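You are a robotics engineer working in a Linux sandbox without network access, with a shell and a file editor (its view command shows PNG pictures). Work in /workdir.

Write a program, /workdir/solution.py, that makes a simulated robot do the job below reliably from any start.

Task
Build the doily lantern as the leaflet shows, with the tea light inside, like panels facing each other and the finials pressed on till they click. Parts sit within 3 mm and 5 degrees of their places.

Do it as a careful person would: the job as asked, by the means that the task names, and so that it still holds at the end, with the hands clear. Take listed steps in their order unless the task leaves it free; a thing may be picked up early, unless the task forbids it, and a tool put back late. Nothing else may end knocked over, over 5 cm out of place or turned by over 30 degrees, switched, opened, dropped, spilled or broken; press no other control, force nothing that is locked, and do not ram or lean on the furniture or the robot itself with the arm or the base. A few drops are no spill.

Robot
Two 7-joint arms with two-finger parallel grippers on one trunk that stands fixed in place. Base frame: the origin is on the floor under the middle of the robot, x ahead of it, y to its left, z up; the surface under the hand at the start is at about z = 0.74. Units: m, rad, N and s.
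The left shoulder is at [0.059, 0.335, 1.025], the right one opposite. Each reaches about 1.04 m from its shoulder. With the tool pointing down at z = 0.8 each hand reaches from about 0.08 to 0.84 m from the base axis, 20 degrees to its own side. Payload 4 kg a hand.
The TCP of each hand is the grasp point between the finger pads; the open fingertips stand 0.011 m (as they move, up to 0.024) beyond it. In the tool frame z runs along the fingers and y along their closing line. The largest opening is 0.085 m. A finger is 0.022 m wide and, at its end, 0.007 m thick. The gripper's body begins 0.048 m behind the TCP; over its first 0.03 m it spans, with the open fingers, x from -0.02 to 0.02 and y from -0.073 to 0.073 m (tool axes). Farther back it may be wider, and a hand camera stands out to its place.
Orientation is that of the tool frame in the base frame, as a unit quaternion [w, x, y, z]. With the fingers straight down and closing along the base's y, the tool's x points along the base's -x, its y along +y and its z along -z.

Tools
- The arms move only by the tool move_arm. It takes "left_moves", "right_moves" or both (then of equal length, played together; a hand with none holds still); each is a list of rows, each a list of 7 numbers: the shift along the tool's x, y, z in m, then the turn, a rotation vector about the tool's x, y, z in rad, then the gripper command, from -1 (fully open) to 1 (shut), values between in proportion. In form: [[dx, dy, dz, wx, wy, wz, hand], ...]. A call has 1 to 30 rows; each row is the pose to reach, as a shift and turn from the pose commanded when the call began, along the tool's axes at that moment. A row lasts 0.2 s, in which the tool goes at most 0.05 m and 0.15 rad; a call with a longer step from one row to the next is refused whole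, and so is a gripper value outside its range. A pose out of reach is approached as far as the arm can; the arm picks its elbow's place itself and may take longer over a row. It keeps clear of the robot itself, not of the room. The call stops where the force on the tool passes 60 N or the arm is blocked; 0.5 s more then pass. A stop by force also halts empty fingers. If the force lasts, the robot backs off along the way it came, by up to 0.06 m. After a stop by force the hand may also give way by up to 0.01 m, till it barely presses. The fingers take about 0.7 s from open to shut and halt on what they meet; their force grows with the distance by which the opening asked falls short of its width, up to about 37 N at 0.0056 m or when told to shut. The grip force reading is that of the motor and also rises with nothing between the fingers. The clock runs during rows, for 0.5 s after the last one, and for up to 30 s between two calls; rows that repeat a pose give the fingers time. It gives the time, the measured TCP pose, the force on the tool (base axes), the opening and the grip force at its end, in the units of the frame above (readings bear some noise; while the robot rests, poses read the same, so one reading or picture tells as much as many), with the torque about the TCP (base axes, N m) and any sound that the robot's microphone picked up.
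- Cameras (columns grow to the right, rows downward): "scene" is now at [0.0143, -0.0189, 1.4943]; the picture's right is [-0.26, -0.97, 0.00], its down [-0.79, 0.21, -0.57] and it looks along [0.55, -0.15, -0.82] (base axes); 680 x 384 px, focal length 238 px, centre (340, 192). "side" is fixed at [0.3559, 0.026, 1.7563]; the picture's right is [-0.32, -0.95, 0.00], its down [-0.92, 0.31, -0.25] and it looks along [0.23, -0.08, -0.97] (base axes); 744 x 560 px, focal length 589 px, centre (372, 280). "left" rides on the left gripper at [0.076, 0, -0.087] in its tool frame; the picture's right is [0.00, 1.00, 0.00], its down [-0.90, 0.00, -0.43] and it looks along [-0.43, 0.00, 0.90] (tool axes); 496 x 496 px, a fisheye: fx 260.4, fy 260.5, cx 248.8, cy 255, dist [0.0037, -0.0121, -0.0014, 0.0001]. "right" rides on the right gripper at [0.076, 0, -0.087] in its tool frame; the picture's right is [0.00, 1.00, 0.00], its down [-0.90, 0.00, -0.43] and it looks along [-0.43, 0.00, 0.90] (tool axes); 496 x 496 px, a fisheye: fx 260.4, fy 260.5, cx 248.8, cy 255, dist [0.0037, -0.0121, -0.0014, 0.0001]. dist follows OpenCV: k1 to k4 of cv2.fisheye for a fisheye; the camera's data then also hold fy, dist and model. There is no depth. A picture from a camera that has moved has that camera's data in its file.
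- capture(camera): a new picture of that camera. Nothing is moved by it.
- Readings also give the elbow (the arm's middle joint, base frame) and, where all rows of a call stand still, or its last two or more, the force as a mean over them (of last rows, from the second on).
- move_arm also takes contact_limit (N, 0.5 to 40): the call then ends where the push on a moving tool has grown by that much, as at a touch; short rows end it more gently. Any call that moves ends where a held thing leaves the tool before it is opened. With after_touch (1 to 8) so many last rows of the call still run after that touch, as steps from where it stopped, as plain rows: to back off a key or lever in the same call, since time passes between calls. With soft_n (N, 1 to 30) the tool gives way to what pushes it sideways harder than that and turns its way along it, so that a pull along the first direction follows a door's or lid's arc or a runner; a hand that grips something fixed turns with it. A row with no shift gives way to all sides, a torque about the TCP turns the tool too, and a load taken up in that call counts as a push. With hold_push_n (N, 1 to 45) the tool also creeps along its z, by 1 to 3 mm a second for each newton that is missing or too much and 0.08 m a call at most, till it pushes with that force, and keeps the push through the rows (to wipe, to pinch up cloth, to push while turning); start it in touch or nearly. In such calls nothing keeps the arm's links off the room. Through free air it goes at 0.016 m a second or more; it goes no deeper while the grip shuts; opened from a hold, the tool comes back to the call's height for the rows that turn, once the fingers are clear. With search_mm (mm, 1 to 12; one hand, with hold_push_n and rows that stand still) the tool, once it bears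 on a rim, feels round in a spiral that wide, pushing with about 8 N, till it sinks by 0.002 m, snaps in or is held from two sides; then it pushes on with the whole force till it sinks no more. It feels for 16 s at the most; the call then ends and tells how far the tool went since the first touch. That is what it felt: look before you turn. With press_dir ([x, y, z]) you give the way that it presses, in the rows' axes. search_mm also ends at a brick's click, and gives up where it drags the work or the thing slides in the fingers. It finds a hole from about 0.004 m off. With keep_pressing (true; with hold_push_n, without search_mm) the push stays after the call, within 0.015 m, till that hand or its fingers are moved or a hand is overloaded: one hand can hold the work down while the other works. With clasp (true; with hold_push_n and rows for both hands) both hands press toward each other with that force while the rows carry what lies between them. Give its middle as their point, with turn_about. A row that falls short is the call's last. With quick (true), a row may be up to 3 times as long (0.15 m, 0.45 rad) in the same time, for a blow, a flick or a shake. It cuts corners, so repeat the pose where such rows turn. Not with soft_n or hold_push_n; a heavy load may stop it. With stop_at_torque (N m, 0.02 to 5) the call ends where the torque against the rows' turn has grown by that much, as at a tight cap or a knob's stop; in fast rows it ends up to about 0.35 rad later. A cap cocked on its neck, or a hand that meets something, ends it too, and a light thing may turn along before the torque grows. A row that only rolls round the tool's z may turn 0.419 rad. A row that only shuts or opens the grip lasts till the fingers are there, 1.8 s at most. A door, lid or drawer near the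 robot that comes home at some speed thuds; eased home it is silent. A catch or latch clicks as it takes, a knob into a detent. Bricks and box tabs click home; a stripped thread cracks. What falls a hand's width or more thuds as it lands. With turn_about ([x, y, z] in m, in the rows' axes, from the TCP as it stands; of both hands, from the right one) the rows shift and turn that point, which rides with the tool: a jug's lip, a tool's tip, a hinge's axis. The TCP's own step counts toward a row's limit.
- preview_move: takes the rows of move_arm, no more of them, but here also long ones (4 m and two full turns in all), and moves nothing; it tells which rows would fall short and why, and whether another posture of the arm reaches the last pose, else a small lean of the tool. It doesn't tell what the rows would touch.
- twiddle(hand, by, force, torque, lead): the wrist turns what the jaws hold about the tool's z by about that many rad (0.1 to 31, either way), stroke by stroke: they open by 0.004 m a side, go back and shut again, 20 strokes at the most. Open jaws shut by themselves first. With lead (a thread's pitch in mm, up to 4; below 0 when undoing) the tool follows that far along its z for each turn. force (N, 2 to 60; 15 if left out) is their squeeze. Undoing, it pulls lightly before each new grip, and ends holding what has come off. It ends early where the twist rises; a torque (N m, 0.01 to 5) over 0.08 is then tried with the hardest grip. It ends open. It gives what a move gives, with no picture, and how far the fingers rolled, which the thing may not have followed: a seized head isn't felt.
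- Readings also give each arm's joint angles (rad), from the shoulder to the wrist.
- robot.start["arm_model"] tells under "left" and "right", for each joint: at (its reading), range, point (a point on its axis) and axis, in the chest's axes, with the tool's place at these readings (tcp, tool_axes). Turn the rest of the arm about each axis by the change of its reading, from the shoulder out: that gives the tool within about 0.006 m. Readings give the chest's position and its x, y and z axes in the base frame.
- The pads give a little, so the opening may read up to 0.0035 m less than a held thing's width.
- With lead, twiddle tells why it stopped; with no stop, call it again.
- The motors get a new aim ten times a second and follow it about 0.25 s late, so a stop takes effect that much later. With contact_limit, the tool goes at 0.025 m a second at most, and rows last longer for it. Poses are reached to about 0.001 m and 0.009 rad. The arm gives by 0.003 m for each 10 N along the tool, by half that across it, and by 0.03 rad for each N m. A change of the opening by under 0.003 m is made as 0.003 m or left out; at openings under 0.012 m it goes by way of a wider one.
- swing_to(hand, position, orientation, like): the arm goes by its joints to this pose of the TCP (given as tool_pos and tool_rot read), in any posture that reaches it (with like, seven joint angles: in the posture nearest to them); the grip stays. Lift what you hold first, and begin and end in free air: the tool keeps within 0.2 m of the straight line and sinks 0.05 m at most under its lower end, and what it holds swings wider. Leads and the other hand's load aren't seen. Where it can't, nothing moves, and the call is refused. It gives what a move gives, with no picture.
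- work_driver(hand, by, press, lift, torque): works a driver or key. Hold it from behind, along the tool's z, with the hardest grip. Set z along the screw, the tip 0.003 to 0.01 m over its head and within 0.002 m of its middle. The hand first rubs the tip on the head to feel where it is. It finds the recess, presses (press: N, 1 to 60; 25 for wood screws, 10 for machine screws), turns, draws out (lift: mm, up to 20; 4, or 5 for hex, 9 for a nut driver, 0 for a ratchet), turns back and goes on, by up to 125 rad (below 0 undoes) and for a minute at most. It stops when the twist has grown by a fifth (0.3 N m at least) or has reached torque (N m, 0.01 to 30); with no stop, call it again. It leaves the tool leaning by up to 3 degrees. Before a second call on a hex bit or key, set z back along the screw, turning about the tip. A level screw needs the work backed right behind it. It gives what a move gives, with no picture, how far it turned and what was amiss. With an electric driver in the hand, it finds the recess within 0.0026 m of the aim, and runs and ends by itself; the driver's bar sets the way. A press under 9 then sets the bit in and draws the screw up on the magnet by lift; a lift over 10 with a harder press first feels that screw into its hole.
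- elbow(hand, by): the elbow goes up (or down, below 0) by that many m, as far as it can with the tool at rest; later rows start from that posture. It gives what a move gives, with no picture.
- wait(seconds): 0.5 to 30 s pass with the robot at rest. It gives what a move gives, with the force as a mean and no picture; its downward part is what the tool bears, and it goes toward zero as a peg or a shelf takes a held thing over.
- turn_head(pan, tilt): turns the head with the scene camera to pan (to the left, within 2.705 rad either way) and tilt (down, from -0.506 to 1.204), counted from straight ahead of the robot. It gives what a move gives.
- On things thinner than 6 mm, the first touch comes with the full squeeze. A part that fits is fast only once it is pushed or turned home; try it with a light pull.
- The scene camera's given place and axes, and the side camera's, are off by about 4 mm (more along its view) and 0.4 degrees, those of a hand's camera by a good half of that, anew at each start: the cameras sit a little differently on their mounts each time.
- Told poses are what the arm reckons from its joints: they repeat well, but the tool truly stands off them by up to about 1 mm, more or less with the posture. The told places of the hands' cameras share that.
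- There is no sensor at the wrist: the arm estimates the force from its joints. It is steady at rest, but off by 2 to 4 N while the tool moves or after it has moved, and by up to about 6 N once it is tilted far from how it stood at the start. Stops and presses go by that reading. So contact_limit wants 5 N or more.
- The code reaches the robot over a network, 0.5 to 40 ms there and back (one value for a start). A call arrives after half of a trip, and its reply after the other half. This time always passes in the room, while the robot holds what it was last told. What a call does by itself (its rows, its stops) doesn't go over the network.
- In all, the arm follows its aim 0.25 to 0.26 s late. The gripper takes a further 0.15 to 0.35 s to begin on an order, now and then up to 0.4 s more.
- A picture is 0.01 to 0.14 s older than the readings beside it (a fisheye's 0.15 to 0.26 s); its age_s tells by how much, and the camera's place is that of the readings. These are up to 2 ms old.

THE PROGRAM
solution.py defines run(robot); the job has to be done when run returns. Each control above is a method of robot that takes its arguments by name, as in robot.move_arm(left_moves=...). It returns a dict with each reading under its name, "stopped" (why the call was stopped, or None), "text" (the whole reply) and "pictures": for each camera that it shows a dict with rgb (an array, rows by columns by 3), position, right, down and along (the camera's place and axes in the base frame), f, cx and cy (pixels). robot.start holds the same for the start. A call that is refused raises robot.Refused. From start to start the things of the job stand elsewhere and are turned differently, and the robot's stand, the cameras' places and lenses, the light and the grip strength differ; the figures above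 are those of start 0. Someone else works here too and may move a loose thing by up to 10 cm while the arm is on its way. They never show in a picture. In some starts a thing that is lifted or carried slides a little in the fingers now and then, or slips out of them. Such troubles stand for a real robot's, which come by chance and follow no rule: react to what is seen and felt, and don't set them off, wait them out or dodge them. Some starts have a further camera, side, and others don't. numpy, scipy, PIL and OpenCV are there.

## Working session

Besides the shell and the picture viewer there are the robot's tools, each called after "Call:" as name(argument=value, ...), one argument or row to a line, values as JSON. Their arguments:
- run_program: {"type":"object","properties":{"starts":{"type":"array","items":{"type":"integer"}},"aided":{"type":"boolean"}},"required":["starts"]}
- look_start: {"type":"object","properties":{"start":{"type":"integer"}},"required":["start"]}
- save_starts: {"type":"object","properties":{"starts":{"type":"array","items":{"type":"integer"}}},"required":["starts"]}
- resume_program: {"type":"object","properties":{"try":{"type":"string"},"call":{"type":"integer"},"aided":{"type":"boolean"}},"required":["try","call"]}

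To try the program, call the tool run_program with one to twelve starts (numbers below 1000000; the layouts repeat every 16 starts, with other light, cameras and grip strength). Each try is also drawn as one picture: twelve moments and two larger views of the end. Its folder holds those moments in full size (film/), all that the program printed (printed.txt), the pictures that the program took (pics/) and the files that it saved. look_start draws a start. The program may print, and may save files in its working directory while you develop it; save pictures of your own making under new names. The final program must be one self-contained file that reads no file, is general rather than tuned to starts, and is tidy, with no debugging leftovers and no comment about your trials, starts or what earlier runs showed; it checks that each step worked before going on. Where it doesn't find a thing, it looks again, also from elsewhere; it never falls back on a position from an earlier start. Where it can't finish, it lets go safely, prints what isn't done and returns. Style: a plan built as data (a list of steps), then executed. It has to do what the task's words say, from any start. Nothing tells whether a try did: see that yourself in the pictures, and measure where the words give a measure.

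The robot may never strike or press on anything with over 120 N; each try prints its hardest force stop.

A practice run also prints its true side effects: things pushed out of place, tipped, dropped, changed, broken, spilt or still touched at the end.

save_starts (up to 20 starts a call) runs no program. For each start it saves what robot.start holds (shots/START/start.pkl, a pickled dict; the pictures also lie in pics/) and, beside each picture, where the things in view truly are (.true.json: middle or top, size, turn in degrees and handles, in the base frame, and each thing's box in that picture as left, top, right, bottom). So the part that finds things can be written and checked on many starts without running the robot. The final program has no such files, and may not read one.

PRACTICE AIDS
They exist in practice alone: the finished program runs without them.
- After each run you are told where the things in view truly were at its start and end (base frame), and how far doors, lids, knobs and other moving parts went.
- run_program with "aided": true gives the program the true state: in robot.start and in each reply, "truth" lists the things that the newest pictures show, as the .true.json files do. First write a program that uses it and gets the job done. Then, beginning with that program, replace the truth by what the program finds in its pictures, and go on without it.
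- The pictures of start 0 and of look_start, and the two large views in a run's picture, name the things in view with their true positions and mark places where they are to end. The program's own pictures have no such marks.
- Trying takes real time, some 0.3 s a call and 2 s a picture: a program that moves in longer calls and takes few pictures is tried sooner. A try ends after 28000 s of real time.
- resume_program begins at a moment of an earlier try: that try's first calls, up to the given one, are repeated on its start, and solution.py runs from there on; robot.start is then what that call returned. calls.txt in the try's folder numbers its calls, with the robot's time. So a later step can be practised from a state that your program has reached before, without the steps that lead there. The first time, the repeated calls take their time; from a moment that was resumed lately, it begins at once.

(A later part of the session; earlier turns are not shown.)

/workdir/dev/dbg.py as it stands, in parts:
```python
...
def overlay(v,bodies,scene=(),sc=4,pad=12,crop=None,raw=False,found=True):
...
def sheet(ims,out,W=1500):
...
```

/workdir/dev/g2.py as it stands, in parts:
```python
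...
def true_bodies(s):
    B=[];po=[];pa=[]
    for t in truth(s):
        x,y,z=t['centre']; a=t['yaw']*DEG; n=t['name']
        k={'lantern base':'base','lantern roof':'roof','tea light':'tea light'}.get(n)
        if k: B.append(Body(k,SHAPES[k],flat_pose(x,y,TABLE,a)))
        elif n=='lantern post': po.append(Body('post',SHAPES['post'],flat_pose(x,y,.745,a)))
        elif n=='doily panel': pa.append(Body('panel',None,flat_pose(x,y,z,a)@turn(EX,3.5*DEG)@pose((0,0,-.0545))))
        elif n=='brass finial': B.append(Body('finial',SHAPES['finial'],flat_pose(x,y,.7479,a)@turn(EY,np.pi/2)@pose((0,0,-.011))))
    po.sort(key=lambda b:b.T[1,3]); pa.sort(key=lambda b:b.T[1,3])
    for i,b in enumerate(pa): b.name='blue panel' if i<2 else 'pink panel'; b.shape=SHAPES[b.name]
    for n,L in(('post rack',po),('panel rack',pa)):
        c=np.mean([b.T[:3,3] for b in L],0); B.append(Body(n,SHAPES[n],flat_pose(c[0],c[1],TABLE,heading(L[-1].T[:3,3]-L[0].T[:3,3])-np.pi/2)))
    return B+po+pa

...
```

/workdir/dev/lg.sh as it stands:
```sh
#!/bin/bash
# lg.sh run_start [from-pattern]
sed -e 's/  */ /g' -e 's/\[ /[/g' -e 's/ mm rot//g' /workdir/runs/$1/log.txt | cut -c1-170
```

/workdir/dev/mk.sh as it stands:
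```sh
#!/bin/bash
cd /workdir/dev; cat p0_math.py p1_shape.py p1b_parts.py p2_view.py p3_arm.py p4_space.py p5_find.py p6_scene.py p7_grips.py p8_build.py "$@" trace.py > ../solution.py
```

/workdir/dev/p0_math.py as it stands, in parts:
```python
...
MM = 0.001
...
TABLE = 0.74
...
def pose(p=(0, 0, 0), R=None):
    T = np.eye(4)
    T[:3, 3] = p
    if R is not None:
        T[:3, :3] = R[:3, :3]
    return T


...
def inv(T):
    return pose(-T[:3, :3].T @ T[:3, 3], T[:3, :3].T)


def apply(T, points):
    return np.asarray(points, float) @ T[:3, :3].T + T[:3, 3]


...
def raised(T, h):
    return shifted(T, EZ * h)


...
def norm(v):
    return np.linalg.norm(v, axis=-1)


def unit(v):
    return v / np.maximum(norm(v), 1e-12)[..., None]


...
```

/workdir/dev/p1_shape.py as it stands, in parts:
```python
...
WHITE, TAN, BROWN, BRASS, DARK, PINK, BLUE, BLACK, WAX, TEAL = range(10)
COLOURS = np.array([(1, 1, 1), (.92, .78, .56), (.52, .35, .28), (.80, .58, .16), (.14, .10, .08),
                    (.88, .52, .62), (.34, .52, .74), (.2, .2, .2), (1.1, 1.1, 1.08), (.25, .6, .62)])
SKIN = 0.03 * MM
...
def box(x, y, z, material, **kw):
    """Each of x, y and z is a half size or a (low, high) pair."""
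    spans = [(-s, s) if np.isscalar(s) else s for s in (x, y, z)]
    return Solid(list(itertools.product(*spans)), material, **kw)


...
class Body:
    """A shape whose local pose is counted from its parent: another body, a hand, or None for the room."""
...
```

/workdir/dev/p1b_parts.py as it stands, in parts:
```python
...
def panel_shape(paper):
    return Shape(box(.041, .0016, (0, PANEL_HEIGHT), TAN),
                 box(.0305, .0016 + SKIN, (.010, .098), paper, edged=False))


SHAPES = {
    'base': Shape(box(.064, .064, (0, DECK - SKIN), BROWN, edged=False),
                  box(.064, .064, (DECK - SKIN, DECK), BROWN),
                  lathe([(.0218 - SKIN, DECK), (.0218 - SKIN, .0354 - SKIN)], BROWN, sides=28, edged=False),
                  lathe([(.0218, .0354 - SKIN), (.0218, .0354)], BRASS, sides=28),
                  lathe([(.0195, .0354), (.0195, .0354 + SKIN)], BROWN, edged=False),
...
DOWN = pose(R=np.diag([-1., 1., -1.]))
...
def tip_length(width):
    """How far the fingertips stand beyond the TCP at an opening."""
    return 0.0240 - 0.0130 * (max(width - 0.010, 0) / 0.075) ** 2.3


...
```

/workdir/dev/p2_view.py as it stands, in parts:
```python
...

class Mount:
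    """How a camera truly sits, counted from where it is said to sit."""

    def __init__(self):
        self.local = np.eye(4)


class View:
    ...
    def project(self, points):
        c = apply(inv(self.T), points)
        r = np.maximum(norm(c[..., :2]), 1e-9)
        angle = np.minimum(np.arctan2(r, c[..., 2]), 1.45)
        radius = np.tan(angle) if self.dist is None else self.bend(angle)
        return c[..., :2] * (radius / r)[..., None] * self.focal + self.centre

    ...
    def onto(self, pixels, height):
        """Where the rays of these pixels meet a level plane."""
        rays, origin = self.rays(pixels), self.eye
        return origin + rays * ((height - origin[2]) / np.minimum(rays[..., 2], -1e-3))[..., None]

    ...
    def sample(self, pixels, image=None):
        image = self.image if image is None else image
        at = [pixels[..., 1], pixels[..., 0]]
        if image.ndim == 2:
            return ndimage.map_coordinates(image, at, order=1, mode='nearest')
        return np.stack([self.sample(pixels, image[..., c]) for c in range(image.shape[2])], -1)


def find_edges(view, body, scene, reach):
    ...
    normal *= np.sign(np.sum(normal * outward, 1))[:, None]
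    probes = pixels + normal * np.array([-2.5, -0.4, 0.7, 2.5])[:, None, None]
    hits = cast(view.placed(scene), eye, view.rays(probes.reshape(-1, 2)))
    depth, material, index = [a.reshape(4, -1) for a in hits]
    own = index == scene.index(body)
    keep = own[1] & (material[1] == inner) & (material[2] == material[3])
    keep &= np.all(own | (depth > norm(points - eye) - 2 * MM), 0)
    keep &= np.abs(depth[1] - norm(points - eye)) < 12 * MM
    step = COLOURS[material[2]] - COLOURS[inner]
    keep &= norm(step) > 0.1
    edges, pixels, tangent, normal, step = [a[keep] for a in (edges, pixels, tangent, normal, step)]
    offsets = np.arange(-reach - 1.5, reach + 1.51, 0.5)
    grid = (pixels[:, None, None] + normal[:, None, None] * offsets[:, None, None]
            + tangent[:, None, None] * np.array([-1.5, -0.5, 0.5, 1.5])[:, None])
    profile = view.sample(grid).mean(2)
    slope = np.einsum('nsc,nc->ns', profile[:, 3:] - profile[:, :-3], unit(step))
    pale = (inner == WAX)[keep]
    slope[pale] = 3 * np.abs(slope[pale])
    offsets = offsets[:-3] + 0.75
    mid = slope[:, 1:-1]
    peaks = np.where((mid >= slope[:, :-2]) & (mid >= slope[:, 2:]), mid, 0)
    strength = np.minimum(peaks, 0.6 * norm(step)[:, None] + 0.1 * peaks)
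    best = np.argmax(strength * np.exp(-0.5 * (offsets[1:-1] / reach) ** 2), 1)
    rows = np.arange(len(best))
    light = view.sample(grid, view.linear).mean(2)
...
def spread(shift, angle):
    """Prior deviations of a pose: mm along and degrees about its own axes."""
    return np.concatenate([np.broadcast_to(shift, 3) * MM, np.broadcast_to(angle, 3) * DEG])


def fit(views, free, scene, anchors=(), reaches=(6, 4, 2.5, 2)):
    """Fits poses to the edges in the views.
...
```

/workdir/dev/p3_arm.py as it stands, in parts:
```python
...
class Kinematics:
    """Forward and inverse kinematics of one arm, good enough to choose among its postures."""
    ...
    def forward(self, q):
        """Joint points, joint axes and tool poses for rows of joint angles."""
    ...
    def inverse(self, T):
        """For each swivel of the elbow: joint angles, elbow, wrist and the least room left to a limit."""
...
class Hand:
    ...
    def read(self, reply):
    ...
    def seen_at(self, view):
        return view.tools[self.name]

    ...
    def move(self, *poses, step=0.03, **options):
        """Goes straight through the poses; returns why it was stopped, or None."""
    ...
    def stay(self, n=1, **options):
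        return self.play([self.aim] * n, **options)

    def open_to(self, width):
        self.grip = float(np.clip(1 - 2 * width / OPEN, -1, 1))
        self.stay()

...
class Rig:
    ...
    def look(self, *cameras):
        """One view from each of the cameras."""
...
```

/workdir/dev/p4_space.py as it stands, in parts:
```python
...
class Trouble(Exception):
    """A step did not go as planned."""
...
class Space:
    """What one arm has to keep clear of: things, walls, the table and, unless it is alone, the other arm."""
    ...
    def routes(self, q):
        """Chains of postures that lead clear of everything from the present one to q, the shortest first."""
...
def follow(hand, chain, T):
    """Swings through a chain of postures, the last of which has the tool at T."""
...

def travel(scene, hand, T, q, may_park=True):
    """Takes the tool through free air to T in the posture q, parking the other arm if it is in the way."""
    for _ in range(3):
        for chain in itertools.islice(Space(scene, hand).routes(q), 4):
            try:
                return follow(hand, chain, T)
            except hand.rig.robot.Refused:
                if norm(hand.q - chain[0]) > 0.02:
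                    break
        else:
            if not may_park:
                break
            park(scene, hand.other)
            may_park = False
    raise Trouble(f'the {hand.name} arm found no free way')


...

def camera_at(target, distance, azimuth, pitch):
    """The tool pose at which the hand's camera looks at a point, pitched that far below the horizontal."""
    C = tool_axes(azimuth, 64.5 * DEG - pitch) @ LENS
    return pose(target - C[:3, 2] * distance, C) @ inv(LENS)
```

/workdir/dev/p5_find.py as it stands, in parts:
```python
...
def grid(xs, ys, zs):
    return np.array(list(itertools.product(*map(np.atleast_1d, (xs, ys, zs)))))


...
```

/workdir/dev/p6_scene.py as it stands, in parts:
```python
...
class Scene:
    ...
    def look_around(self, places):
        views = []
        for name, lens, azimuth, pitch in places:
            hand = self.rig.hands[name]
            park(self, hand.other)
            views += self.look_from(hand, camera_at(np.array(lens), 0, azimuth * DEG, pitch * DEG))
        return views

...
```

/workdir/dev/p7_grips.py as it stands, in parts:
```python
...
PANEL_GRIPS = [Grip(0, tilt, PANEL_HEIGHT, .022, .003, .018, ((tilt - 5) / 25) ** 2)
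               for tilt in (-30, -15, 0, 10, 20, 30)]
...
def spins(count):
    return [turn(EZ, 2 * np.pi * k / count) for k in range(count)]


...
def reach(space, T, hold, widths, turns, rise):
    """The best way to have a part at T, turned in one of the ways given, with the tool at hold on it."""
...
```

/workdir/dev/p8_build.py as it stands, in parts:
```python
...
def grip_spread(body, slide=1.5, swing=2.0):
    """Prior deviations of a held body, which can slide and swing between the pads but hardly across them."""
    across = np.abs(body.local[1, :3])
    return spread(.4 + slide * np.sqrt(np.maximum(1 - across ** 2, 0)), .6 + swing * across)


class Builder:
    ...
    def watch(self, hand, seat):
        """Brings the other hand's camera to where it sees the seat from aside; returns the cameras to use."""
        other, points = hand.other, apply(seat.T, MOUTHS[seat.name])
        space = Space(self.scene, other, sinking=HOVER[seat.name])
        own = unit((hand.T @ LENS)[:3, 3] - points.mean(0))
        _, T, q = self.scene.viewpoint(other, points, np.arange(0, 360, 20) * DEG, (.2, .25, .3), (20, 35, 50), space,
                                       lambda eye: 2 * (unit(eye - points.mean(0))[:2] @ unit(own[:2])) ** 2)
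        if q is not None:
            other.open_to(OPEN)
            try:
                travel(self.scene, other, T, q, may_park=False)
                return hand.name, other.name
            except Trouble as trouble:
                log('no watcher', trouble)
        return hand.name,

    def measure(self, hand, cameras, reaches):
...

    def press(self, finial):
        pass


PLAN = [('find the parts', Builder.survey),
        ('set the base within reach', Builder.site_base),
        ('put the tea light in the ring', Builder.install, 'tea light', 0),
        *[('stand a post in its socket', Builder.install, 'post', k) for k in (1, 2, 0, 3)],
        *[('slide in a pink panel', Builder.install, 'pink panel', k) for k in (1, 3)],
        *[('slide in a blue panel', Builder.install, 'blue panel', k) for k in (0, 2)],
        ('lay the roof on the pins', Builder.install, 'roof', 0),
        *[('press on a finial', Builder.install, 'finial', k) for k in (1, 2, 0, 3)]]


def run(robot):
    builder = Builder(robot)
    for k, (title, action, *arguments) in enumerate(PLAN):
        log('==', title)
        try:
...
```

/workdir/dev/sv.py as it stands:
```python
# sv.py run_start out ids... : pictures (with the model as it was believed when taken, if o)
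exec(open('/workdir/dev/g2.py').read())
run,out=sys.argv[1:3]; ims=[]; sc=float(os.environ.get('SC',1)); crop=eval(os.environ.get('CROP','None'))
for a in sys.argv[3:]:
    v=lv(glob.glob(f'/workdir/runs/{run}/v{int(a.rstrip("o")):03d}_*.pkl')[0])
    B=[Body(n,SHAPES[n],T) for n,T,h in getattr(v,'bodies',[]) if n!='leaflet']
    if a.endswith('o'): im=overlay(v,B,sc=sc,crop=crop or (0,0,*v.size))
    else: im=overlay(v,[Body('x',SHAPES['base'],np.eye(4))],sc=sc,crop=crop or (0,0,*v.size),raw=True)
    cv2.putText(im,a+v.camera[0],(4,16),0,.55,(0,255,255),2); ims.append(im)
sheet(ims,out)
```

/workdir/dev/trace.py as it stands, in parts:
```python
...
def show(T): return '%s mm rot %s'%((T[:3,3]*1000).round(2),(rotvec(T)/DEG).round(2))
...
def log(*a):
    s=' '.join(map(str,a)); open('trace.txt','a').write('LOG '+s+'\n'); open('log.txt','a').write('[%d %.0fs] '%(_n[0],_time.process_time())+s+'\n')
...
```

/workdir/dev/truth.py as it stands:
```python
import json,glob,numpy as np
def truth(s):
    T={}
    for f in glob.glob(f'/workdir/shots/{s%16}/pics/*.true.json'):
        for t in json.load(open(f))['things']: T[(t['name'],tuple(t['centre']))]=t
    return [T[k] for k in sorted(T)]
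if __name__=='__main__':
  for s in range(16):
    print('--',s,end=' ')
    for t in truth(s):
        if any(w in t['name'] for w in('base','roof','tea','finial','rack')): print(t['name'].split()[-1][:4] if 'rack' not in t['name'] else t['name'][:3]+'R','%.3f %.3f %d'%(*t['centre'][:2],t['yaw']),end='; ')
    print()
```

View /tmp/a.png

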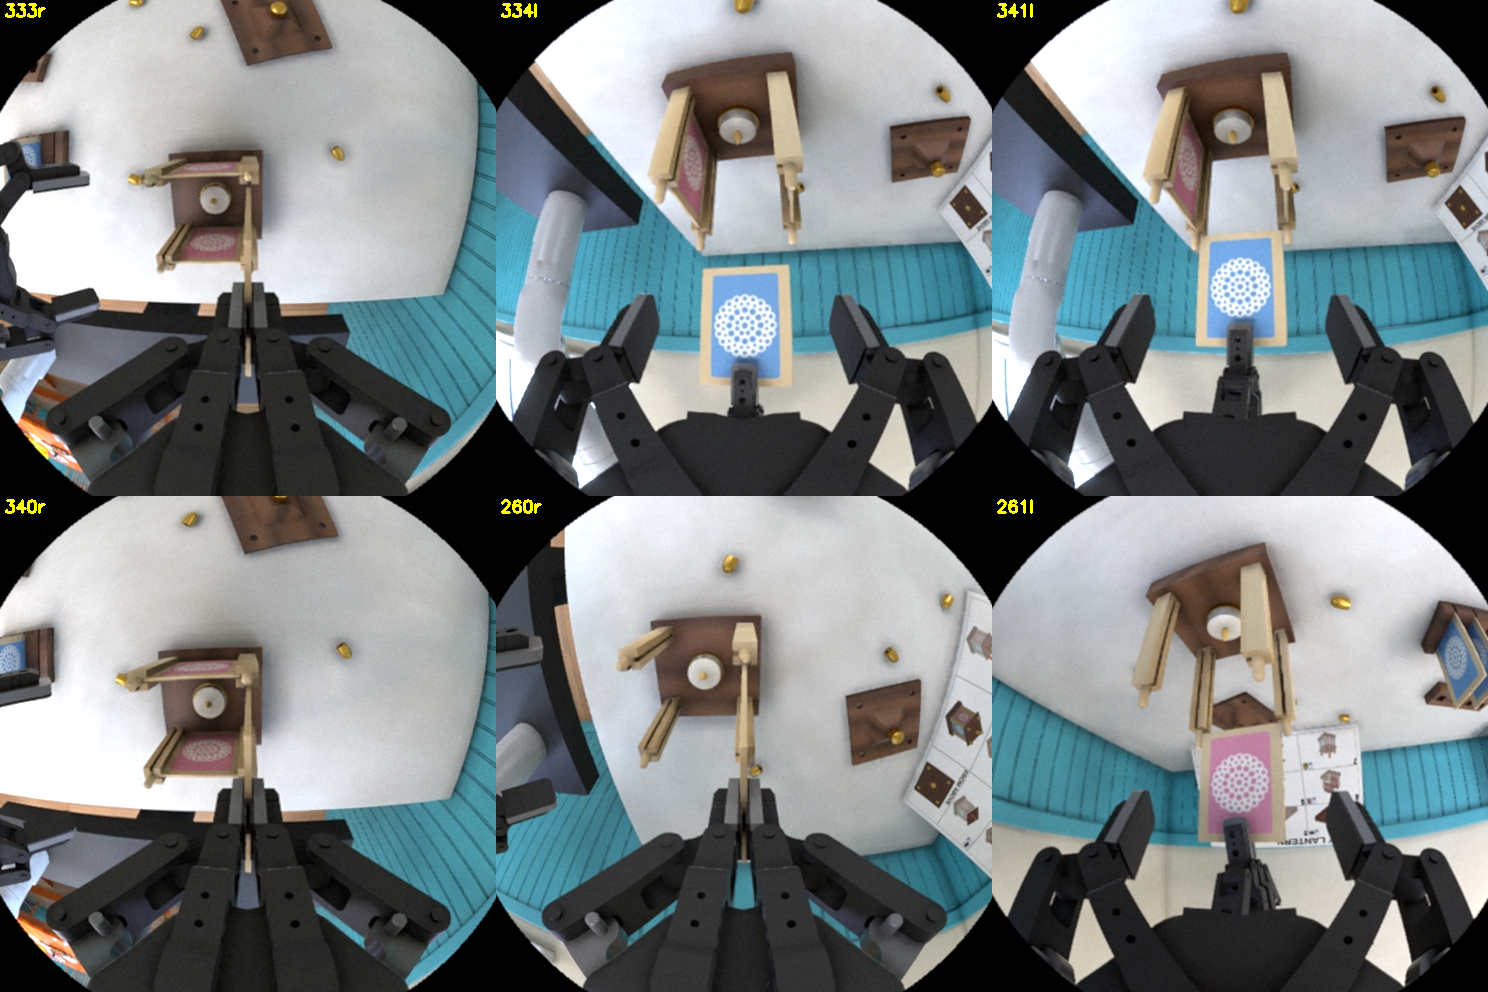

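```bash
cd /workdir/dev; python - <<'EOF'
p='p2_view.py'; s=open(p).read()
s=s.replace('''    step = COLOURS[material[2]] - COLOURS[inner]
    keep &= norm(step) > 0.1
    edges, pixels, tangent, normal, step = [a[keep] for a in (edges, pixels, tangent, normal, step)]
''','''    step = COLOURS[material[2]] - COLOURS[inner]
    ground = view.onto(pixels, TABLE)[:, :2]
    busy = np.where(index[2] < 0, np.any((ground < PLAIN_TOP[0]) | (ground > PLAIN_TOP[1]), 1), material[2] == WHITE)
    keep &= norm(step) > 0.1
    edges, pixels, tangent, normal, step, busy = [a[keep] for a in (edges, pixels, tangent, normal, step, busy)]
''')
s=s.replace('''    slope = np.einsum('nsc,nc->ns', profile[:, 3:] - profile[:, :-3], unit(step))
''','''    change = profile[:, 3:] - profile[:, :-3]
    slope = np.where(busy[:, None], norm(change), np.einsum('nsc,nc->ns', change, unit(step)))
''')
s=s.replace('''class Mount:''','''PLAIN_TOP = np.array([(.28, -.57), (.98, .45)])


class Mount:''')
open(p,'w').write(s)
EOF
cat > t6.py <<'EOF'
exec(open('/workdir/dev/g2.py').read())
def V(run,i): return lv(glob.glob(f'/workdir/runs/{run}/v{i:03d}_*.pkl')[0])
ims=[]
for run,i,j,name,tilt in [('009_start1',333,334,'blue panel',0),('009_start1',340,341,'blue panel',0),('009_start1',260,261,'pink panel',10),('009_start0',255,256,'pink panel',10),('009_start1',296,297,'pink panel',10)]:
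    a,b=V(run,i),V(run,j); g=[g for g in PANEL_GRIPS if g.tilt==tilt][0]
    P=Body(name,SHAPES[name],inv(g.local),FH(a.camera))
    sh=fit([a,b],{P:grip_spread(P),b:spread(1.2,.2)},[P]); print(sh[P],show(g.local@P.local))
    T=P.seen_at(b); side=np.sign(apply(inv(T),b.eye)[1])
    def edge(pts,ax,rng):
        o=np.arange(-3,3.01,.1)*MM; e=np.zeros(3); e[ax]=1
        pr=b.sample(b.project(apply(T,pts[None]+o[:,None,None]*e)),b.linear).mean(1); d=norm(np.gradient(pr,axis=0)); d=np.maximum(d-.3*d.max(),0); return (pts[0,ax]+(o*d).sum()/d.sum())*1000
    y=side*.0016; zs=np.r_[np.arange(.014,.024,.002),np.arange(.085,.094,.002)]; xs=np.array([-.027,-.024,-.021,.021,.024,.027])
    print('  frame x %.2f %.2f z %.2f %.2f'%(edge(grid(-.041,y,zs),0,0),edge(grid(.041,y,zs),0,0),edge(grid(xs,y,0),2,0),edge(grid(xs,y,.109),2,0)),
          'paper x %.2f %.2f z %.2f %.2f'%(edge(grid(-.032,y,zs),0,0),edge(grid(.032,y,zs),0,0),edge(grid(xs,y,.009),2,0),edge(grid(xs,y,.099),2,0)))
    ims.append(overlay(b,[P],sc=3))
sheet(ims,'/tmp/a.png')
EOF
python t6.py
```

```text
0.7301565693116527 [-0.51  0.01 -0.68] mm rot [ 0.01  0.19 -0.12]
  frame x -40.88 40.96 z -0.10 109.15 paper x -30.75 30.77 z 7.23 101.21
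0.648272089168252 [ 0.76 -0.02 -0.03] mm rot [0.06 0.03 0.02]
  frame x -40.86 40.88 z -0.07 109.07 paper x -30.67 30.73 z 7.30 101.11
0.40056702419348506 [0.44 0.03 0.14] mm rot [-0.14  0.03  0.02]
  frame x -42.05 40.64 z 0.30 108.99 paper x -30.40 30.87 z 7.44 101.09
0.7517929326591932 [0.22 0.01 0.52] mm rot [-0.08  0.37  0.32]
  frame x -41.48 41.10 z -0.28 109.19 paper x -30.53 30.59 z 7.24 101.12
0.45011627944880905 [-0.26 -0.02  0.97] mm rot [-0.17  0.24  0.21]
  frame x -41.30 40.85 z -1.71 109.86 paper x -30.44 30.73 z 7.55 101.22
```

View /tmp/a.png

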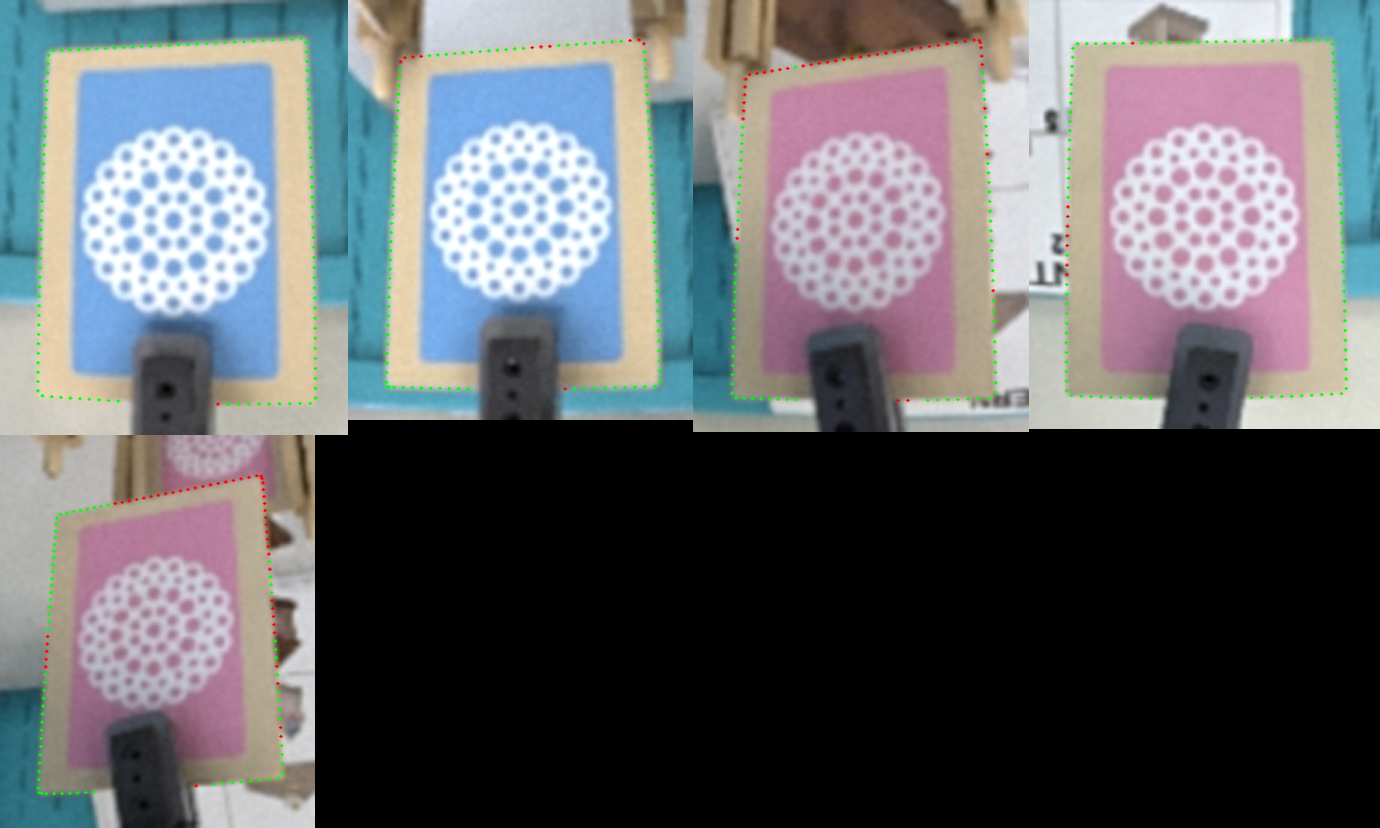

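```bash
cd /workdir/dev; python - <<'EOF'
p='p1b_parts.py'; s=open(p).read()
s=s.replace('''                 box(.0305, .0016 + SKIN, (.010, .098), paper, edged=False))''','''                 *[box(.0307, sorted((s * .0016, s * (.0016 + SKIN))), (.0073, .1012), paper) for s in (1, -1)])''')
open(p,'w').write(s)
p='p4_space.py'; s=open(p).read()
i=s.index('def travel('); j=s.index('def camera_at')
s=s[:i]+'''def try_routes(scene, hand, T, q):
    """Takes the tool through free air to T in the posture q, if there is a way; says whether there was."""
    for _ in range(3):
        for chain in itertools.islice(Space(scene, hand).routes(q), 4):
            try:
                follow(hand, chain, T)
                return True
            except hand.rig.robot.Refused:
                if norm(hand.q - chain[0]) > 0.02:
                    break
        else:
            break
    return False


def park(scene, hand):
    """Takes a hand to its own side, high over the table's near edge; says whether it got there."""
    home = pose((0.38, 0.38 * hand.side, 1.08), DOWN)
    q = hand.kinematics.inverse(home)[0][len(Kinematics.SWIVELS) // 2]
    q[6] = np.clip(hand.q[6], -2.7, 2.7)
    return (norm(hand.T[:3, 3] - home[:3, 3]) < 0.03
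            or try_routes(scene, hand, hand.kinematics.forward(q[None])[2][0], q))


def travel(scene, hand, T, q):
    """Parks the other arm and takes this one to T in the posture q."""
    if not park(scene, hand.other):
        park(scene, hand)
        park(scene, hand.other)
    if not (try_routes(scene, hand, T, q) or park(scene, hand) and try_routes(scene, hand, T, q)):
        raise Trouble(f'the {hand.name} arm found no free way')


'''+s[j:]
open(p,'w').write(s)
p='p6_scene.py'; s=open(p).read()
s=s.replace("            park(self, hand.other)\n","")
open(p,'w').write(s)
p='p8_build.py'; s=open(p).read()
s=s.replace('''            try:
                travel(self.scene, other, T, q, may_park=False)
                return hand.name, other.name
            except Trouble as trouble:
                log('no watcher', trouble)
''','''            if try_routes(self.scene, other, T, q):
                return hand.name, other.name
        log('no watcher', q is None)
''')
s=s.replace('''    def press(self, finial):
        pass
''','''    def press(self, finial):
        scene = self.scene
        hold = pose((0, 0, .022)) @ DOWN @ pose((0, .0035, -tip_length(0)))
        ways = [(reach(Space(scene, hand, [finial], alone=True), finial.T, hold, [0], spins(12), .03), hand)
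                for hand in self.hands]
        way, hand = min(ways, key=lambda option: option[0].cost + norm(option[1].T[:3, 3] - finial.middle))
        hand.open_to(0)
        travel(scene, hand, raised(way.T, .035), way.q)
        hand.move(raised(way.T, .012), step=.005, contact_limit=6)
        views = self.rig.look(hand.name)
        hand.move(raised(way.T, -.003), step=.0015, contact_limit=6)
        log('  touch', show(inv(way.T) @ hand.T), hand.force)
        for force in (15, 30, 45):
            reply = hand.stay(8, hold_push_n=force)
            log('  press', force, show(inv(way.T) @ hand.T), hand.force, hand.width, 'click' in reply['text'])
        hand.move(raised(way.T, .035), step=.01)
        views = self.rig.look(hand.name)
''')
open(p,'w').write(s)
EOF
./mk.sh
```

```text
(no output)
```

Call:
run_program(
  starts=[0,1],
)

```text
start 0: the program ran to its end; ended at 748 s after 474 calls; force stops 0; side effects: lantern roof is still touched; picture: runs/010_start0/film.png
truly, at the start (base frame, m): lantern base middle [0.626, -0.103, 0.757], turned 41.0 degrees; lantern post middle [0.692, 0.212, 0.819], turned 79.0 degrees; lantern post middle [0.682, 0.165, 0.819], turned 79.0 degrees; lantern post middle [0.673, 0.117, 0.819], turned -11.0 degrees; lantern post middle [0.663, 0.07, 0.819], turned -101.0 degrees; tea light middle [0.368, -0.041, 0.758], turned 164.0 degrees; doily panel middle [0.564, 0.157, 0.799], turned -7.0 degrees; doily panel middle [0.555, 0.082, 0.799], turned -7.0 degrees; doily panel middle [0.56, 0.119, 0.799], turned -7.0 degrees; doily panel middle [0.55, 0.044, 0.799], turned -7.0 degrees; lantern roof middle [0.591, -0.419, 0.764], turned -133.0 degrees; brass finial middle [0.64, -0.275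, 0.748], turned -36.0 degrees; brass finial middle [0.48, -0.257, 0.748], turned 160.0 degrees; brass finial middle [0.472, -0.056, 0.748], turned -75.0 degrees; brass finial middle [0.724, -0.247, 0.748], turned 25.0 degrees; panel rack middle [0.558, 0.103, 0.749], turned -97.0 degrees
truly, at the end (base frame, m): lantern base middle [0.574, -0.119, 0.757], turned 89.0 degrees; lantern post middle [0.621, -0.074, 0.822], turned 179.0 degrees; lantern post middle [0.529, -0.073, 0.822], turned -91.0 degrees; lantern post middle [0.528, -0.165, 0.822], turned -1.0 degrees; lantern post middle [0.62, -0.166, 0.822], turned 89.0 degrees; tea light middle [0.575, -0.12, 0.786], turned 72.0 degrees; doily panel middle [0.621, -0.119, 0.822], turned 88.0 degrees; doily panel middle [0.576, -0.073, 0.822], turned 0.0 degrees; doily panel middle [0.529, -0.118, 0.822], turned -91.0 degrees; doily panel middle [0.574, -0.165, 0.822], turned 179.0 degrees; lantern roof middle [0.591, -0.419, 0.764], turned -133.0 degrees; brass finial middle [0.64, -0.275, 0.748], turned -36.0 degrees; brass finial middle [0.48, -0.257, 0.748], turned 160.0 degrees; brass finial middle [0.472, -0.056, 0.748], turned -75.0 degrees; brass finial middle [0.724, -0.247, 0.748], turned 25.0 degrees; lantern leaflet middle [0.871, -0.274, 0.873], turned -91.0 degrees
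Stopped: the grip missed the roof

start 1: the program ran to its end; ended at 971 s after 604 calls; force stops 0; side effects: none; picture: runs/010_start1/film.png
truly, at the start (base frame, m): lantern base middle [0.656, -0.07, 0.757], turned -23.0 degrees; lantern post middle [0.76, 0.255, 0.819], turned 70.0 degrees; lantern post middle [0.743, 0.21, 0.819], turned 70.0 degrees; lantern post middle [0.727, 0.165, 0.819], turned -20.0 degrees; lantern post middle [0.711, 0.12, 0.819], turned -110.0 degrees; tea light middle [0.568, -0.196, 0.758], turned -26.0 degrees; doily panel middle [0.541, 0.178, 0.799], turned -7.0 degrees; doily panel middle [0.531, 0.102, 0.799], turned -7.0 degrees; doily panel middle [0.536, 0.14, 0.799], turned -7.0 degrees; doily panel middle [0.527, 0.065, 0.799], turned -7.0 degrees; lantern roof middle [0.709, -0.294, 0.764], turned 18.0 degrees; brass finial middle [0.771, -0.085, 0.748], turned -128.0 degrees; brass finial middle [0.468, -0.085, 0.748], turned -112.0 degrees; brass finial middle [0.687, -0.184, 0.748], turned -34.0 degrees; brass finial middle [0.503, -0.384, 0.748], turned -137.0 degrees; letter l block middle [0.56, 0.355, 0.756], turned -97.0 degrees
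truly, at the end (base frame, m): lantern base middle [0.441, -0.208, 0.757], turned 90.0 degrees; lantern post middle [0.395, -0.162, 0.822], turned -90.0 degrees; lantern post middle [0.394, -0.254, 0.822], turned 0.0 degrees; lantern post middle [0.487, -0.163, 0.822], turned 180.0 degrees; lantern post middle [0.486, -0.255, 0.822], turned 90.0 degrees; tea light middle [0.441, -0.209, 0.786], turned 19.0 degrees; doily panel middle [0.395, -0.208, 0.822], turned 90.0 degrees; doily panel middle [0.441, -0.162, 0.822], turned 180.0 degrees; doily panel middle [0.486, -0.208, 0.822], turned -90.0 degrees; doily panel middle [0.441, -0.254, 0.822], turned 0.0 degrees; lantern roof middle [0.441, -0.208, 0.902], turned -90.0 degrees; brass finial middle [0.487, -0.162, 0.897], turned 117.0 degrees; brass finial middle [0.468, -0.085, 0.748], turned -112.0 degrees; brass finial middle [0.394, -0.255, 0.897], turned -80.0 degrees; brass finial middle [0.487, -0.254, 0.897], turned -89.0 degrees; letter l block middle [0.56, 0.355, 0.756], turned -97.0 degrees
Stopped: no way to bring a finial to its place
```

```bash
cd /workdir/runs/; ../dev/lg.sh 010_start0 | grep -E "lowered|watcher|roof"; tail -4 010_start0/trace.txt | cut -c1-200; echo; ../dev/lg.sh 010_start1 | grep -E "lowered (p|b)|watcher"; ../dev/lg.sh 010_start1 | tail -46; grep -c REFUSED 010_*/trace.txt; grep hold_push 010_start1/trace.txt | cut -c1-420
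```

```text
[45 13s] lowered base 0 [-0. 0.1 -0.25] [0. 0. -0.06] [-1.6 1.5 -2.2]
[78 16s] lowered tea light 0 [0.59 0.26 1.72] [-0.09 -0.31 0. ] [-2.6 0. 0.6]
[116 18s] lowered post 0 [-0.29 -0.13 0.34] [0.16 0.15 -0.25] [-2.8 0.5 3.8]
[155 21s] lowered post 0 [-0. 0.17 0.44] [-0.07 -0.17 -0.49] [0.8 -1.4 2.9]
[195 23s] lowered post 0 [-0.01 0.59 0.2 ] [0.18 0.29 -0.41] [-1.9 -2.2 2.6]
[234 26s] lowered post 0 [-0.55 -0.18 1.28] [0. 0.21 -0.02] [-1.6 -1.3 4.6]
[272 28s] lowered pink panel 0 [-0.04 1.04 110.56] [0.01 -0.11 0.12] [-1.8 2.4 -1.3]
[282 29s] lowered pink panel 1 [-0.87 0.5 1.13] [0.05 0.25 -0.09] [-1.3 -0.2 2.7]
[320 31s] lowered pink panel 0 [0.51 -0.16 111.1 ] [0.22 -0.23 -0.06] [-2.1 0.2 -0.4]
[329 32s] lowered pink panel 1 [0.06 0.73 110.71] [0.2 -0.06 -0.04] [-4.8 1. -0.1]
[336 32s] lowered pink panel 2 [0.88 -0.76 110.7 ] [0.2 -0.07 0.04] [-3.2 1.5 -1.8]
[344 32s] lowered pink panel 3 [0.53 1.18 0.51] [0.24 0.02 -0.53] [-2.9 0.7 4. ]
[382 34s] lowered blue panel 0 [0.29 0.49 -0.05] [0.23 -0.03 0.05] [-3. -0.8 3.8]
[418 37s] lowered blue panel 0 [-0.66 -1.19 110.36] [0.01 0.05 0.35] [-0.6 1.1 0.4]
[427 37s] lowered blue panel 1 [-0.61 -1.27 110.03] [-0.18 0.5 -0.03] [-1.8 0.2 0.2]
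[434 37s] lowered blue panel 2 [-0.91 0.32 110.23] [0.18 -0.07 0.05] [-2.5 -0.6 -0.1]
[441 37s] lowered blue panel 3 [-1.11 -2.12 110.13] [0.05 0.5 -0.05] [-2.1 -0.1 1.5]
[447 37s] lowered blue panel 4 [0.11 -0.92 110.03] [-0.05 0.39 0.07] [-0.4 2.7 1.5]
[455 38s] lowered blue panel 5 [-0.96 0.24 0.23] [0.17 0.05 -0.06] [-3.8 -0.3 4. ]
[459 38s] == lay the roof on the pins
[459 38s] choose roof ('right', 0) 0.08
[464 39s] take roof share 0.94 [-1.83 0.06 0.11] [-0. -0.04 0.04]
#468 t=743 R move_ n2 d=[-0.1, 0.4, 0.4]  -> p=[591.8, -419.9, 823.6] F=[-1.3, -0.6, -1.0] w=40.0 g=0.0 
#469 t=745 R move_ n7 d=[0.3, -0.1, 30.0] {'contact_limit': 8} -> p=[591.9, -420.2, 792.9] F=[-1.8, 1.2, 1.4] w=40.0 g=0.0 
#470 t=747 R move_ n1 d=[0.0, 0.0, 0.0]  -> p=[592.1, -419.4, 792.9] F=[-2.1, 0.6, -0.5] w=22.1 g=35.6 
#471 t=748 R move_ n2 d=[0.0, 0.0, 0.0]  -> p=[592.1, -419.4, 792.9] F=[-2.1, 0.4, -0.3] w=22.1 g=36.2 

[47 13s] lowered base 0 [0.38 -0.47 0.35] [-0.3 -0.2 -0.05] [-0.5 1.4 -4.9]
[123 19s] lowered post 0 [-0.15 0.54 0.31] [0.07 -0.07 0.22] [1.7 -1. 1.8]
[151 25s] no watcher False
[164 25s] lowered post 0 [0.13 0.48 0.01] [0.11 0.01 -0.08] [-2.1 0.6 1.8]
[185 27s] no watcher False
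[197 27s] lowered post 0 [-0.01 -0.39 20.05] [-0.01 -0.21 -0.34] [2.1 0.3 0.9]
[206 27s] lowered post 1 [-0.16 -0.09 -0.26] [0.19 0.15 -0. ] [1.9 -0.1 1.3]
[225 30s] no watcher False
[238 30s] lowered post 0 [0.1 -0.26 0.5 ] [-0.01 -0.06 0.12] [0.4 1.8 2.9]
[275 33s] lowered pink panel 0 [1.1 -0.24 0.72] [0.12 -0.33 -0.18] [-0.5 1.5 2.2]
[316 36s] lowered pink panel 0 [0.52 0.24 0.49] [0.36 -0.27 0.05] [2.1 -0.2 1.7]
[352 39s] lowered blue panel 0 [0.54 0.69 110.7 ] [0.43 -0.26 -0.26] [0.3 -1. -0.8]
[362 40s] lowered blue panel 1 [0.77 0.2 0.7 ] [0.43 -0.16 0.13] [-2.5 -0.8 3.6]
[398 42s] lowered blue panel 0 [-0.16 -0.1 0.55] [0.09 0.27 -0.2 ] [-0.1 0.8 4.1]
[385 42s] measure blue panel part 0.95 [0.43 0.04 0.55] [0.06 0.38 -0.38] | base 0.98 [-0.27 0.08 0.65] [0.05 0.03 -0.25] [0.91 0.95 0.88 0.79 0.95 0.48 0.72 0.93]
[392 42s] measure blue panel part 0.97 [0.16 -0.16 -0.11] [-0.12 -0.1 -0.15] | base 0.96 [0.56 -0.08 0.03] [0.01 -0.05 0.03] [0.86 0.94 0.87 0.79 0.96 0.6 0.78 0.92]
[398 42s] lowered blue panel 0 [-0.16 -0.1 0.55] [0.09 0.27 -0.2 ] [-0.1 0.8 4.1]
[402 43s] placed blue panel share 0.95 [-0.14 0.07 -0.51] [-0.1 -0.21 0.18]
[402 43s] == lay the roof on the pins
[402 43s] choose roof ('right', 0) 0.25
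[406 44s] take roof share 0.96 [1.1 -0.28 0.31] [-0.02 -0. -0.03]
[421 45s] measure roof part 0.81 [-0.27 -0.35 0.19] [-0.1 -0.13 0.13] | base 0.99 [-0.49 -0.39 -0.01] [-0.02 -0.01 0.22] [0. 0.98 0.68 0. 0.97 0.56 0.52 0.86 0.87]
[428 46s] measure roof part 0.82 [0.06 -0.02 0.02] [-0.11 -0.04 -0.01] | base 0.98 [-0.2 0.26 -0. ] [-0.01 -0.01 0.08] [0. 0.97 0.59 0. 0.95 0.54 0.12 0.11 0.82]
[434 46s] lowered roof 0 [0.16 0. 1.01] [0.01 -0.09 -0.06] [-1.3 -0.9 1.9]
[438 46s] placed roof share 0.90 [-0.08 -0.36 0.59] [-0.12 -0.39 0.02]
[438 46s] == press on a finial
[438 48s] choose finial ('right', 70) 0.94
[444 48s] take finial share 0.83 [0.01 1.41 1.02] [1.95 -0. 0. ]
[461 50s] measure finial part 0.85 [-0.93 0.11 -1.21] [0.09 -0.67 0.01] | base 0.75 [-0.64 -0.51 0.09] [0.03 0.04 0. ] [0. 0.85 0.8 0.76 0.63 0. 0.87 0.93 0. 0.71]
[468 50s] measure finial part 0.73 [-0.2 -0. -0.02] [0.12 0.51 0.01] | base 0.73 [0.08 -0.02 -0.38] [-0.01 0.04 -0.05] [0. 0.92 0.92 0.79 0.63 0. 0.89 0.95 0. 0.78]
[474 50s] lowered finial 0 [0.84 -0.15 2.5 ] [0.32 0.03 -0.26] [-1.6 0.2 2.5]
[478 51s] placed finial share 0.54 [0.51 -0.11 1.8 ] [0.08 0.05 0.02]
[487 51s] touch [0.99 0.17 -1.4 ] [-0.09 0.08 0.04] [0.4 -1.3 -0.7]
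[488 51s] press 15 [1.5 1.97 -1.1 ] [-0.49 -0. 0.04] [-2.5 -1.3 14.8] 0.0 False
[489 51s] press 30 [2. 2.57 -0.1 ] [-0.9 0.08 0.04] [-2.4 -1.2 29.7] 0.0 False
[490 51s] press 45 [2.31 4.36 0.3 ] [-1.3 -0. 0.04] [-2. -0.4 43.8] 0.0 False
[492 52s] == press on a finial
[492 53s] choose finial ('right', 58) 1.0
[496 53s] take finial share 0.97 [0. -0.02 -0.15] [0.52 0. 0. ]
[511 55s] measure finial part 0.93 [0.62 0.03 0.68] [-0.02 0.2 -0.01] | base 0.89 [0.56 0.6 0.24] [-0.17 -0. 0.25] [0. 0.92 0.75 0.81 0.88 0.38 0. 0. 0.95 0.76 0.74]
[518 56s] measure finial part 0.91 [-0.28 0.04 -0.02] [-0.02 -0.24 -0. ] | base 0.68 [0.08 -0.54 -0.32] [-0.09 -0.01 0.06] [0. 0.93 0.75 0.74 0.87 0.36 0. 0. 0.96 0.63 0.
[524 56s] lowered finial 0 [-0.04 1.06 5.48] [0.14 0.06 0.34] [-1.1 0.4 -3. ]
[528 56s] placed finial share 0.54 [-0.15 0.42 1.94] [-0.09 0.05 0.03]
[537 57s] touch [-0.26 0.47 -1.55] [0.3 -0.01 -0.23] [-0.8 0.9 -0.9]
[538 57s] press 15 [0.29 1.72 -1.25] [-0.17 -0.13 -0.23] [-0.1 -1.4 14.9] 0.0 False
[539 57s] press 30 [0.97 3.15 0.04] [-0.6 -0.42 -0.13] [-1.4 -0.5 29.8] 0.0 False
[540 57s] press 45 [1.07 5.17 0.03] [-0.97 -0.6 -0.13] [-2.2 -1.4 44.6] 0.0 False
[542 57s] == press on a finial
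[542 57s] choose finial ('right', 80) 1.38
[546 57s] take finial share 0.90 [0.02 -0.03 0.63] [0.56 0. -0. ]
[564 60s] measure finial part 0.68 [-0. 0.02 0.36] [-0.04 0.24 0. ] | base 0.98 [0.56 0.73 0.54] [0.01 0.07 -0.18] [0. 0.98 0. 0.66 0.62 0. 0.9 0.63 0. 0.82 0.73 0.58]
[571 60s] measure finial part 0.67 [-0.71 0.03 -0.3 ] [-0.04 0.33 0. ] | base 0.81 [-0.06 -0.64 0.02] [-0. 0.06 0.07] [0. 0.96 0. 0.64 0.62 0. 0.94 0.62 0. 0.89 0.64 0.55
[577 60s] lowered finial 0 [0.51 -0.34 1.72] [-0.15 0.21 -0.02] [-0.5 2.1 -0.4]
[581 61s] placed finial share 0.51 [0.17 0.1 1.13] [0.21 0.03 0.05]
[588 61s] touch [1.15 0.64 -0.49] [0.13 -0.14 0.27] [-1.9 -1.7 -1.3]
[589 61s] press 15 [1.68 1.2 -0.09] [-0.23 0.16 -0.14] [0.8 -0.9 13.4] 0.0 False
[590 61s] press 30 [2.42 1.46 0.9 ] [-0.48 0.13 -0.14] [-1.8 -2.1 28.5] 0.0 False
[591 61s] press 45 [3.25 1.69 1.2 ] [-0.57 0.06 -0.14] [-2.2 -3.4 43.8] 0.0 False
[593 61s] == press on a finial
[593 62s] choose finial None inf
010_start0/trace.txt:3
010_start1/trace.txt:11
#488 t=807 R move_ n8 d=[0.0, 0.0, 0.0] {'hold_push_n': 15} -> p=[490.6, -254.3, 932.2] F=[-2.5, -1.3, 14.8] w=0.0 g=24.8 
#489 t=809 R move_ n8 d=[0.0, 0.0, 0.0] {'hold_push_n': 30} -> p=[491.2, -253.8, 931.2] F=[-2.4, -1.2, 29.7] w=0.0 g=25.3 heard: snap
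#490 t=811 R move_ n8 d=[0.0, 0.0, 0.0] {'hold_push_n': 45} -> p=[493.0, -253.5, 930.8] F=[-2.0, -0.4, 43.8] w=0.0 g=25.1 
#538 t=882 R move_ n8 d=[0.0, 0.0, 0.0] {'hold_push_n': 15} -> p=[490.3, -159.7, 932.2] F=[-0.1, -1.4, 14.9] w=0.0 g=24.9 
#539 t=884 R move_ n8 d=[0.0, 0.0, 0.0] {'hold_push_n': 30} -> p=[491.2, -158.4, 930.9] F=[-1.4, -0.5, 29.8] w=0.0 g=25.2 heard: snap
#540 t=887 R move_ n8 d=[0.0, 0.0, 0.0] {'hold_push_n': 45} -> p=[492.9, -157.3, 930.9] F=[-2.2, -1.4, 44.6] w=0.0 g=25.4 
#589 t=966 R move_ n8 d=[0.0, 0.0, 0.0] {'hold_push_n': 15} -> p=[399.8, -254.5, 932.1] F=[0.8, -0.9, 13.4] w=0.0 g=25.5 
#590 t=968 R move_ n8 d=[0.0, 0.0, 0.0] {'hold_push_n': 30} -> p=[400.3, -253.9, 931.1] F=[-1.8, -2.1, 28.5] w=0.0 g=25.3 heard: snap
#591 t=970 R move_ n8 d=[0.0, 0.0, 0.0] {'hold_push_n': 45} -> p=[400.8, -253.2, 930.8] F=[-2.2, -3.4, 43.8] w=0.0 g=25.2 
```

```bash
cd /workdir/dev; python sv.py 010_start1 /tmp/a.png 467 468 478 570 571 592;  grep -E "^#(47[3-5]|52[3-5]|57[6-8]|48[5-7]) " ../runs/010_start1/trace.txt | cut -c1-330
```

```text
#473 t=783 R move_ n6 d=[7.5, -0.0, 2.8] {'contact_limit': 6} -> p=[485.0, -274.2, 910.1] F=[-1.3, -0.4, -1.8] w=15.9 g=31.8 
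#474 t=784 R move_ n3 d=[8.3, -0.0, 3.0] {'contact_limit': 8} -> p=[485.2, -273.3, 905.4] F=[-1.6, 0.2, 2.5] w=15.9 g=31.7 stopped in row 3 (right hand): the force on the tool changed by as much as was asked; the commanded pose now lies on the row's line, as far along as the tool got
#475 t=785 R move_ n1 d=[0.0, 0.0, 0.0]  -> p=[485.2, -273.3, 905.4] F=[-1.8, 0.3, 1.3] w=32.1 g=0.1 
#485 t=802 R move_ n5 d=[-0.0, 0.0, 23.0] {'contact_limit': 6} -> p=[489.0, -255.3, 943.1] F=[0.4, -0.2, -0.9] w=0.0 g=25.2 
#486 look right
#487 t=805 R move_ n11 d=[-0.0, 0.0, 15.0] {'contact_limit': 6} -> p=[488.8, -254.8, 932.5] F=[0.4, -1.3, -0.7] w=0.0 g=25.0 stopped in row 11 (right hand): the force on the tool changed by as much as was asked; the commanded pose now lies on the row's line, as far along as the tool got
#523 t=860 R move_ n6 d=[6.8, 0.0, 4.2] {'contact_limit': 6} -> p=[476.6, -145.2, 909.9] F=[-1.8, -0.6, -6.5] w=15.9 g=31.1 
#524 t=861 R move_ n3 d=[7.5, 0.0, 4.7] {'contact_limit': 8} -> p=[476.7, -145.1, 907.8] F=[-1.1, 0.4, -3.0] w=15.9 g=31.9 stopped in row 3 (right hand): the force on the tool changed by as much as was asked; the commanded pose now lies on the row's line, as far along as the tool got
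#525 t=862 R move_ n1 d=[0.0, 0.0, 0.0]  -> p=[476.7, -145.1, 907.8] F=[-0.9, 0.2, -3.6] w=32.1 g=0.0 
#576 t=943 R move_ n6 d=[7.9, -0.0, 1.4] {'contact_limit': 6} -> p=[398.2, -272.2, 906.5] F=[-0.2, 0.3, -0.5] w=15.9 g=31.7 
#577 t=945 R move_ n3 d=[8.7, -0.0, 1.5] {'contact_limit': 8} -> p=[398.1, -271.9, 900.6] F=[-0.5, 2.1, -0.4] w=15.9 g=31.7 stopped in row 3 (right hand): the force on the tool changed by as much as was asked; the commanded pose now lies on the row's line, as far along as the tool got
#578 t=946 R move_ n1 d=[0.0, 0.0, 0.0]  -> p=[398.1, -271.9, 900.6] F=[-0.4, 2.1, -1.5] w=32.1 g=0.0 Traceback (most recent call last):
  File "/workdir/dev/sv.py", line 5, in <module>
    v=lv(glob.glob(f'/workdir/runs/{run}/v{int(a.rstrip("o")):03d}_*.pkl')[0])
         ~~~~~~~~~~~~~~~~~~~~~~~~~~~~~~~~~~~~~~~~~~~~~~~~~~~~~~~~~~~~~~~~~^^^
IndexError: list index out of range
```

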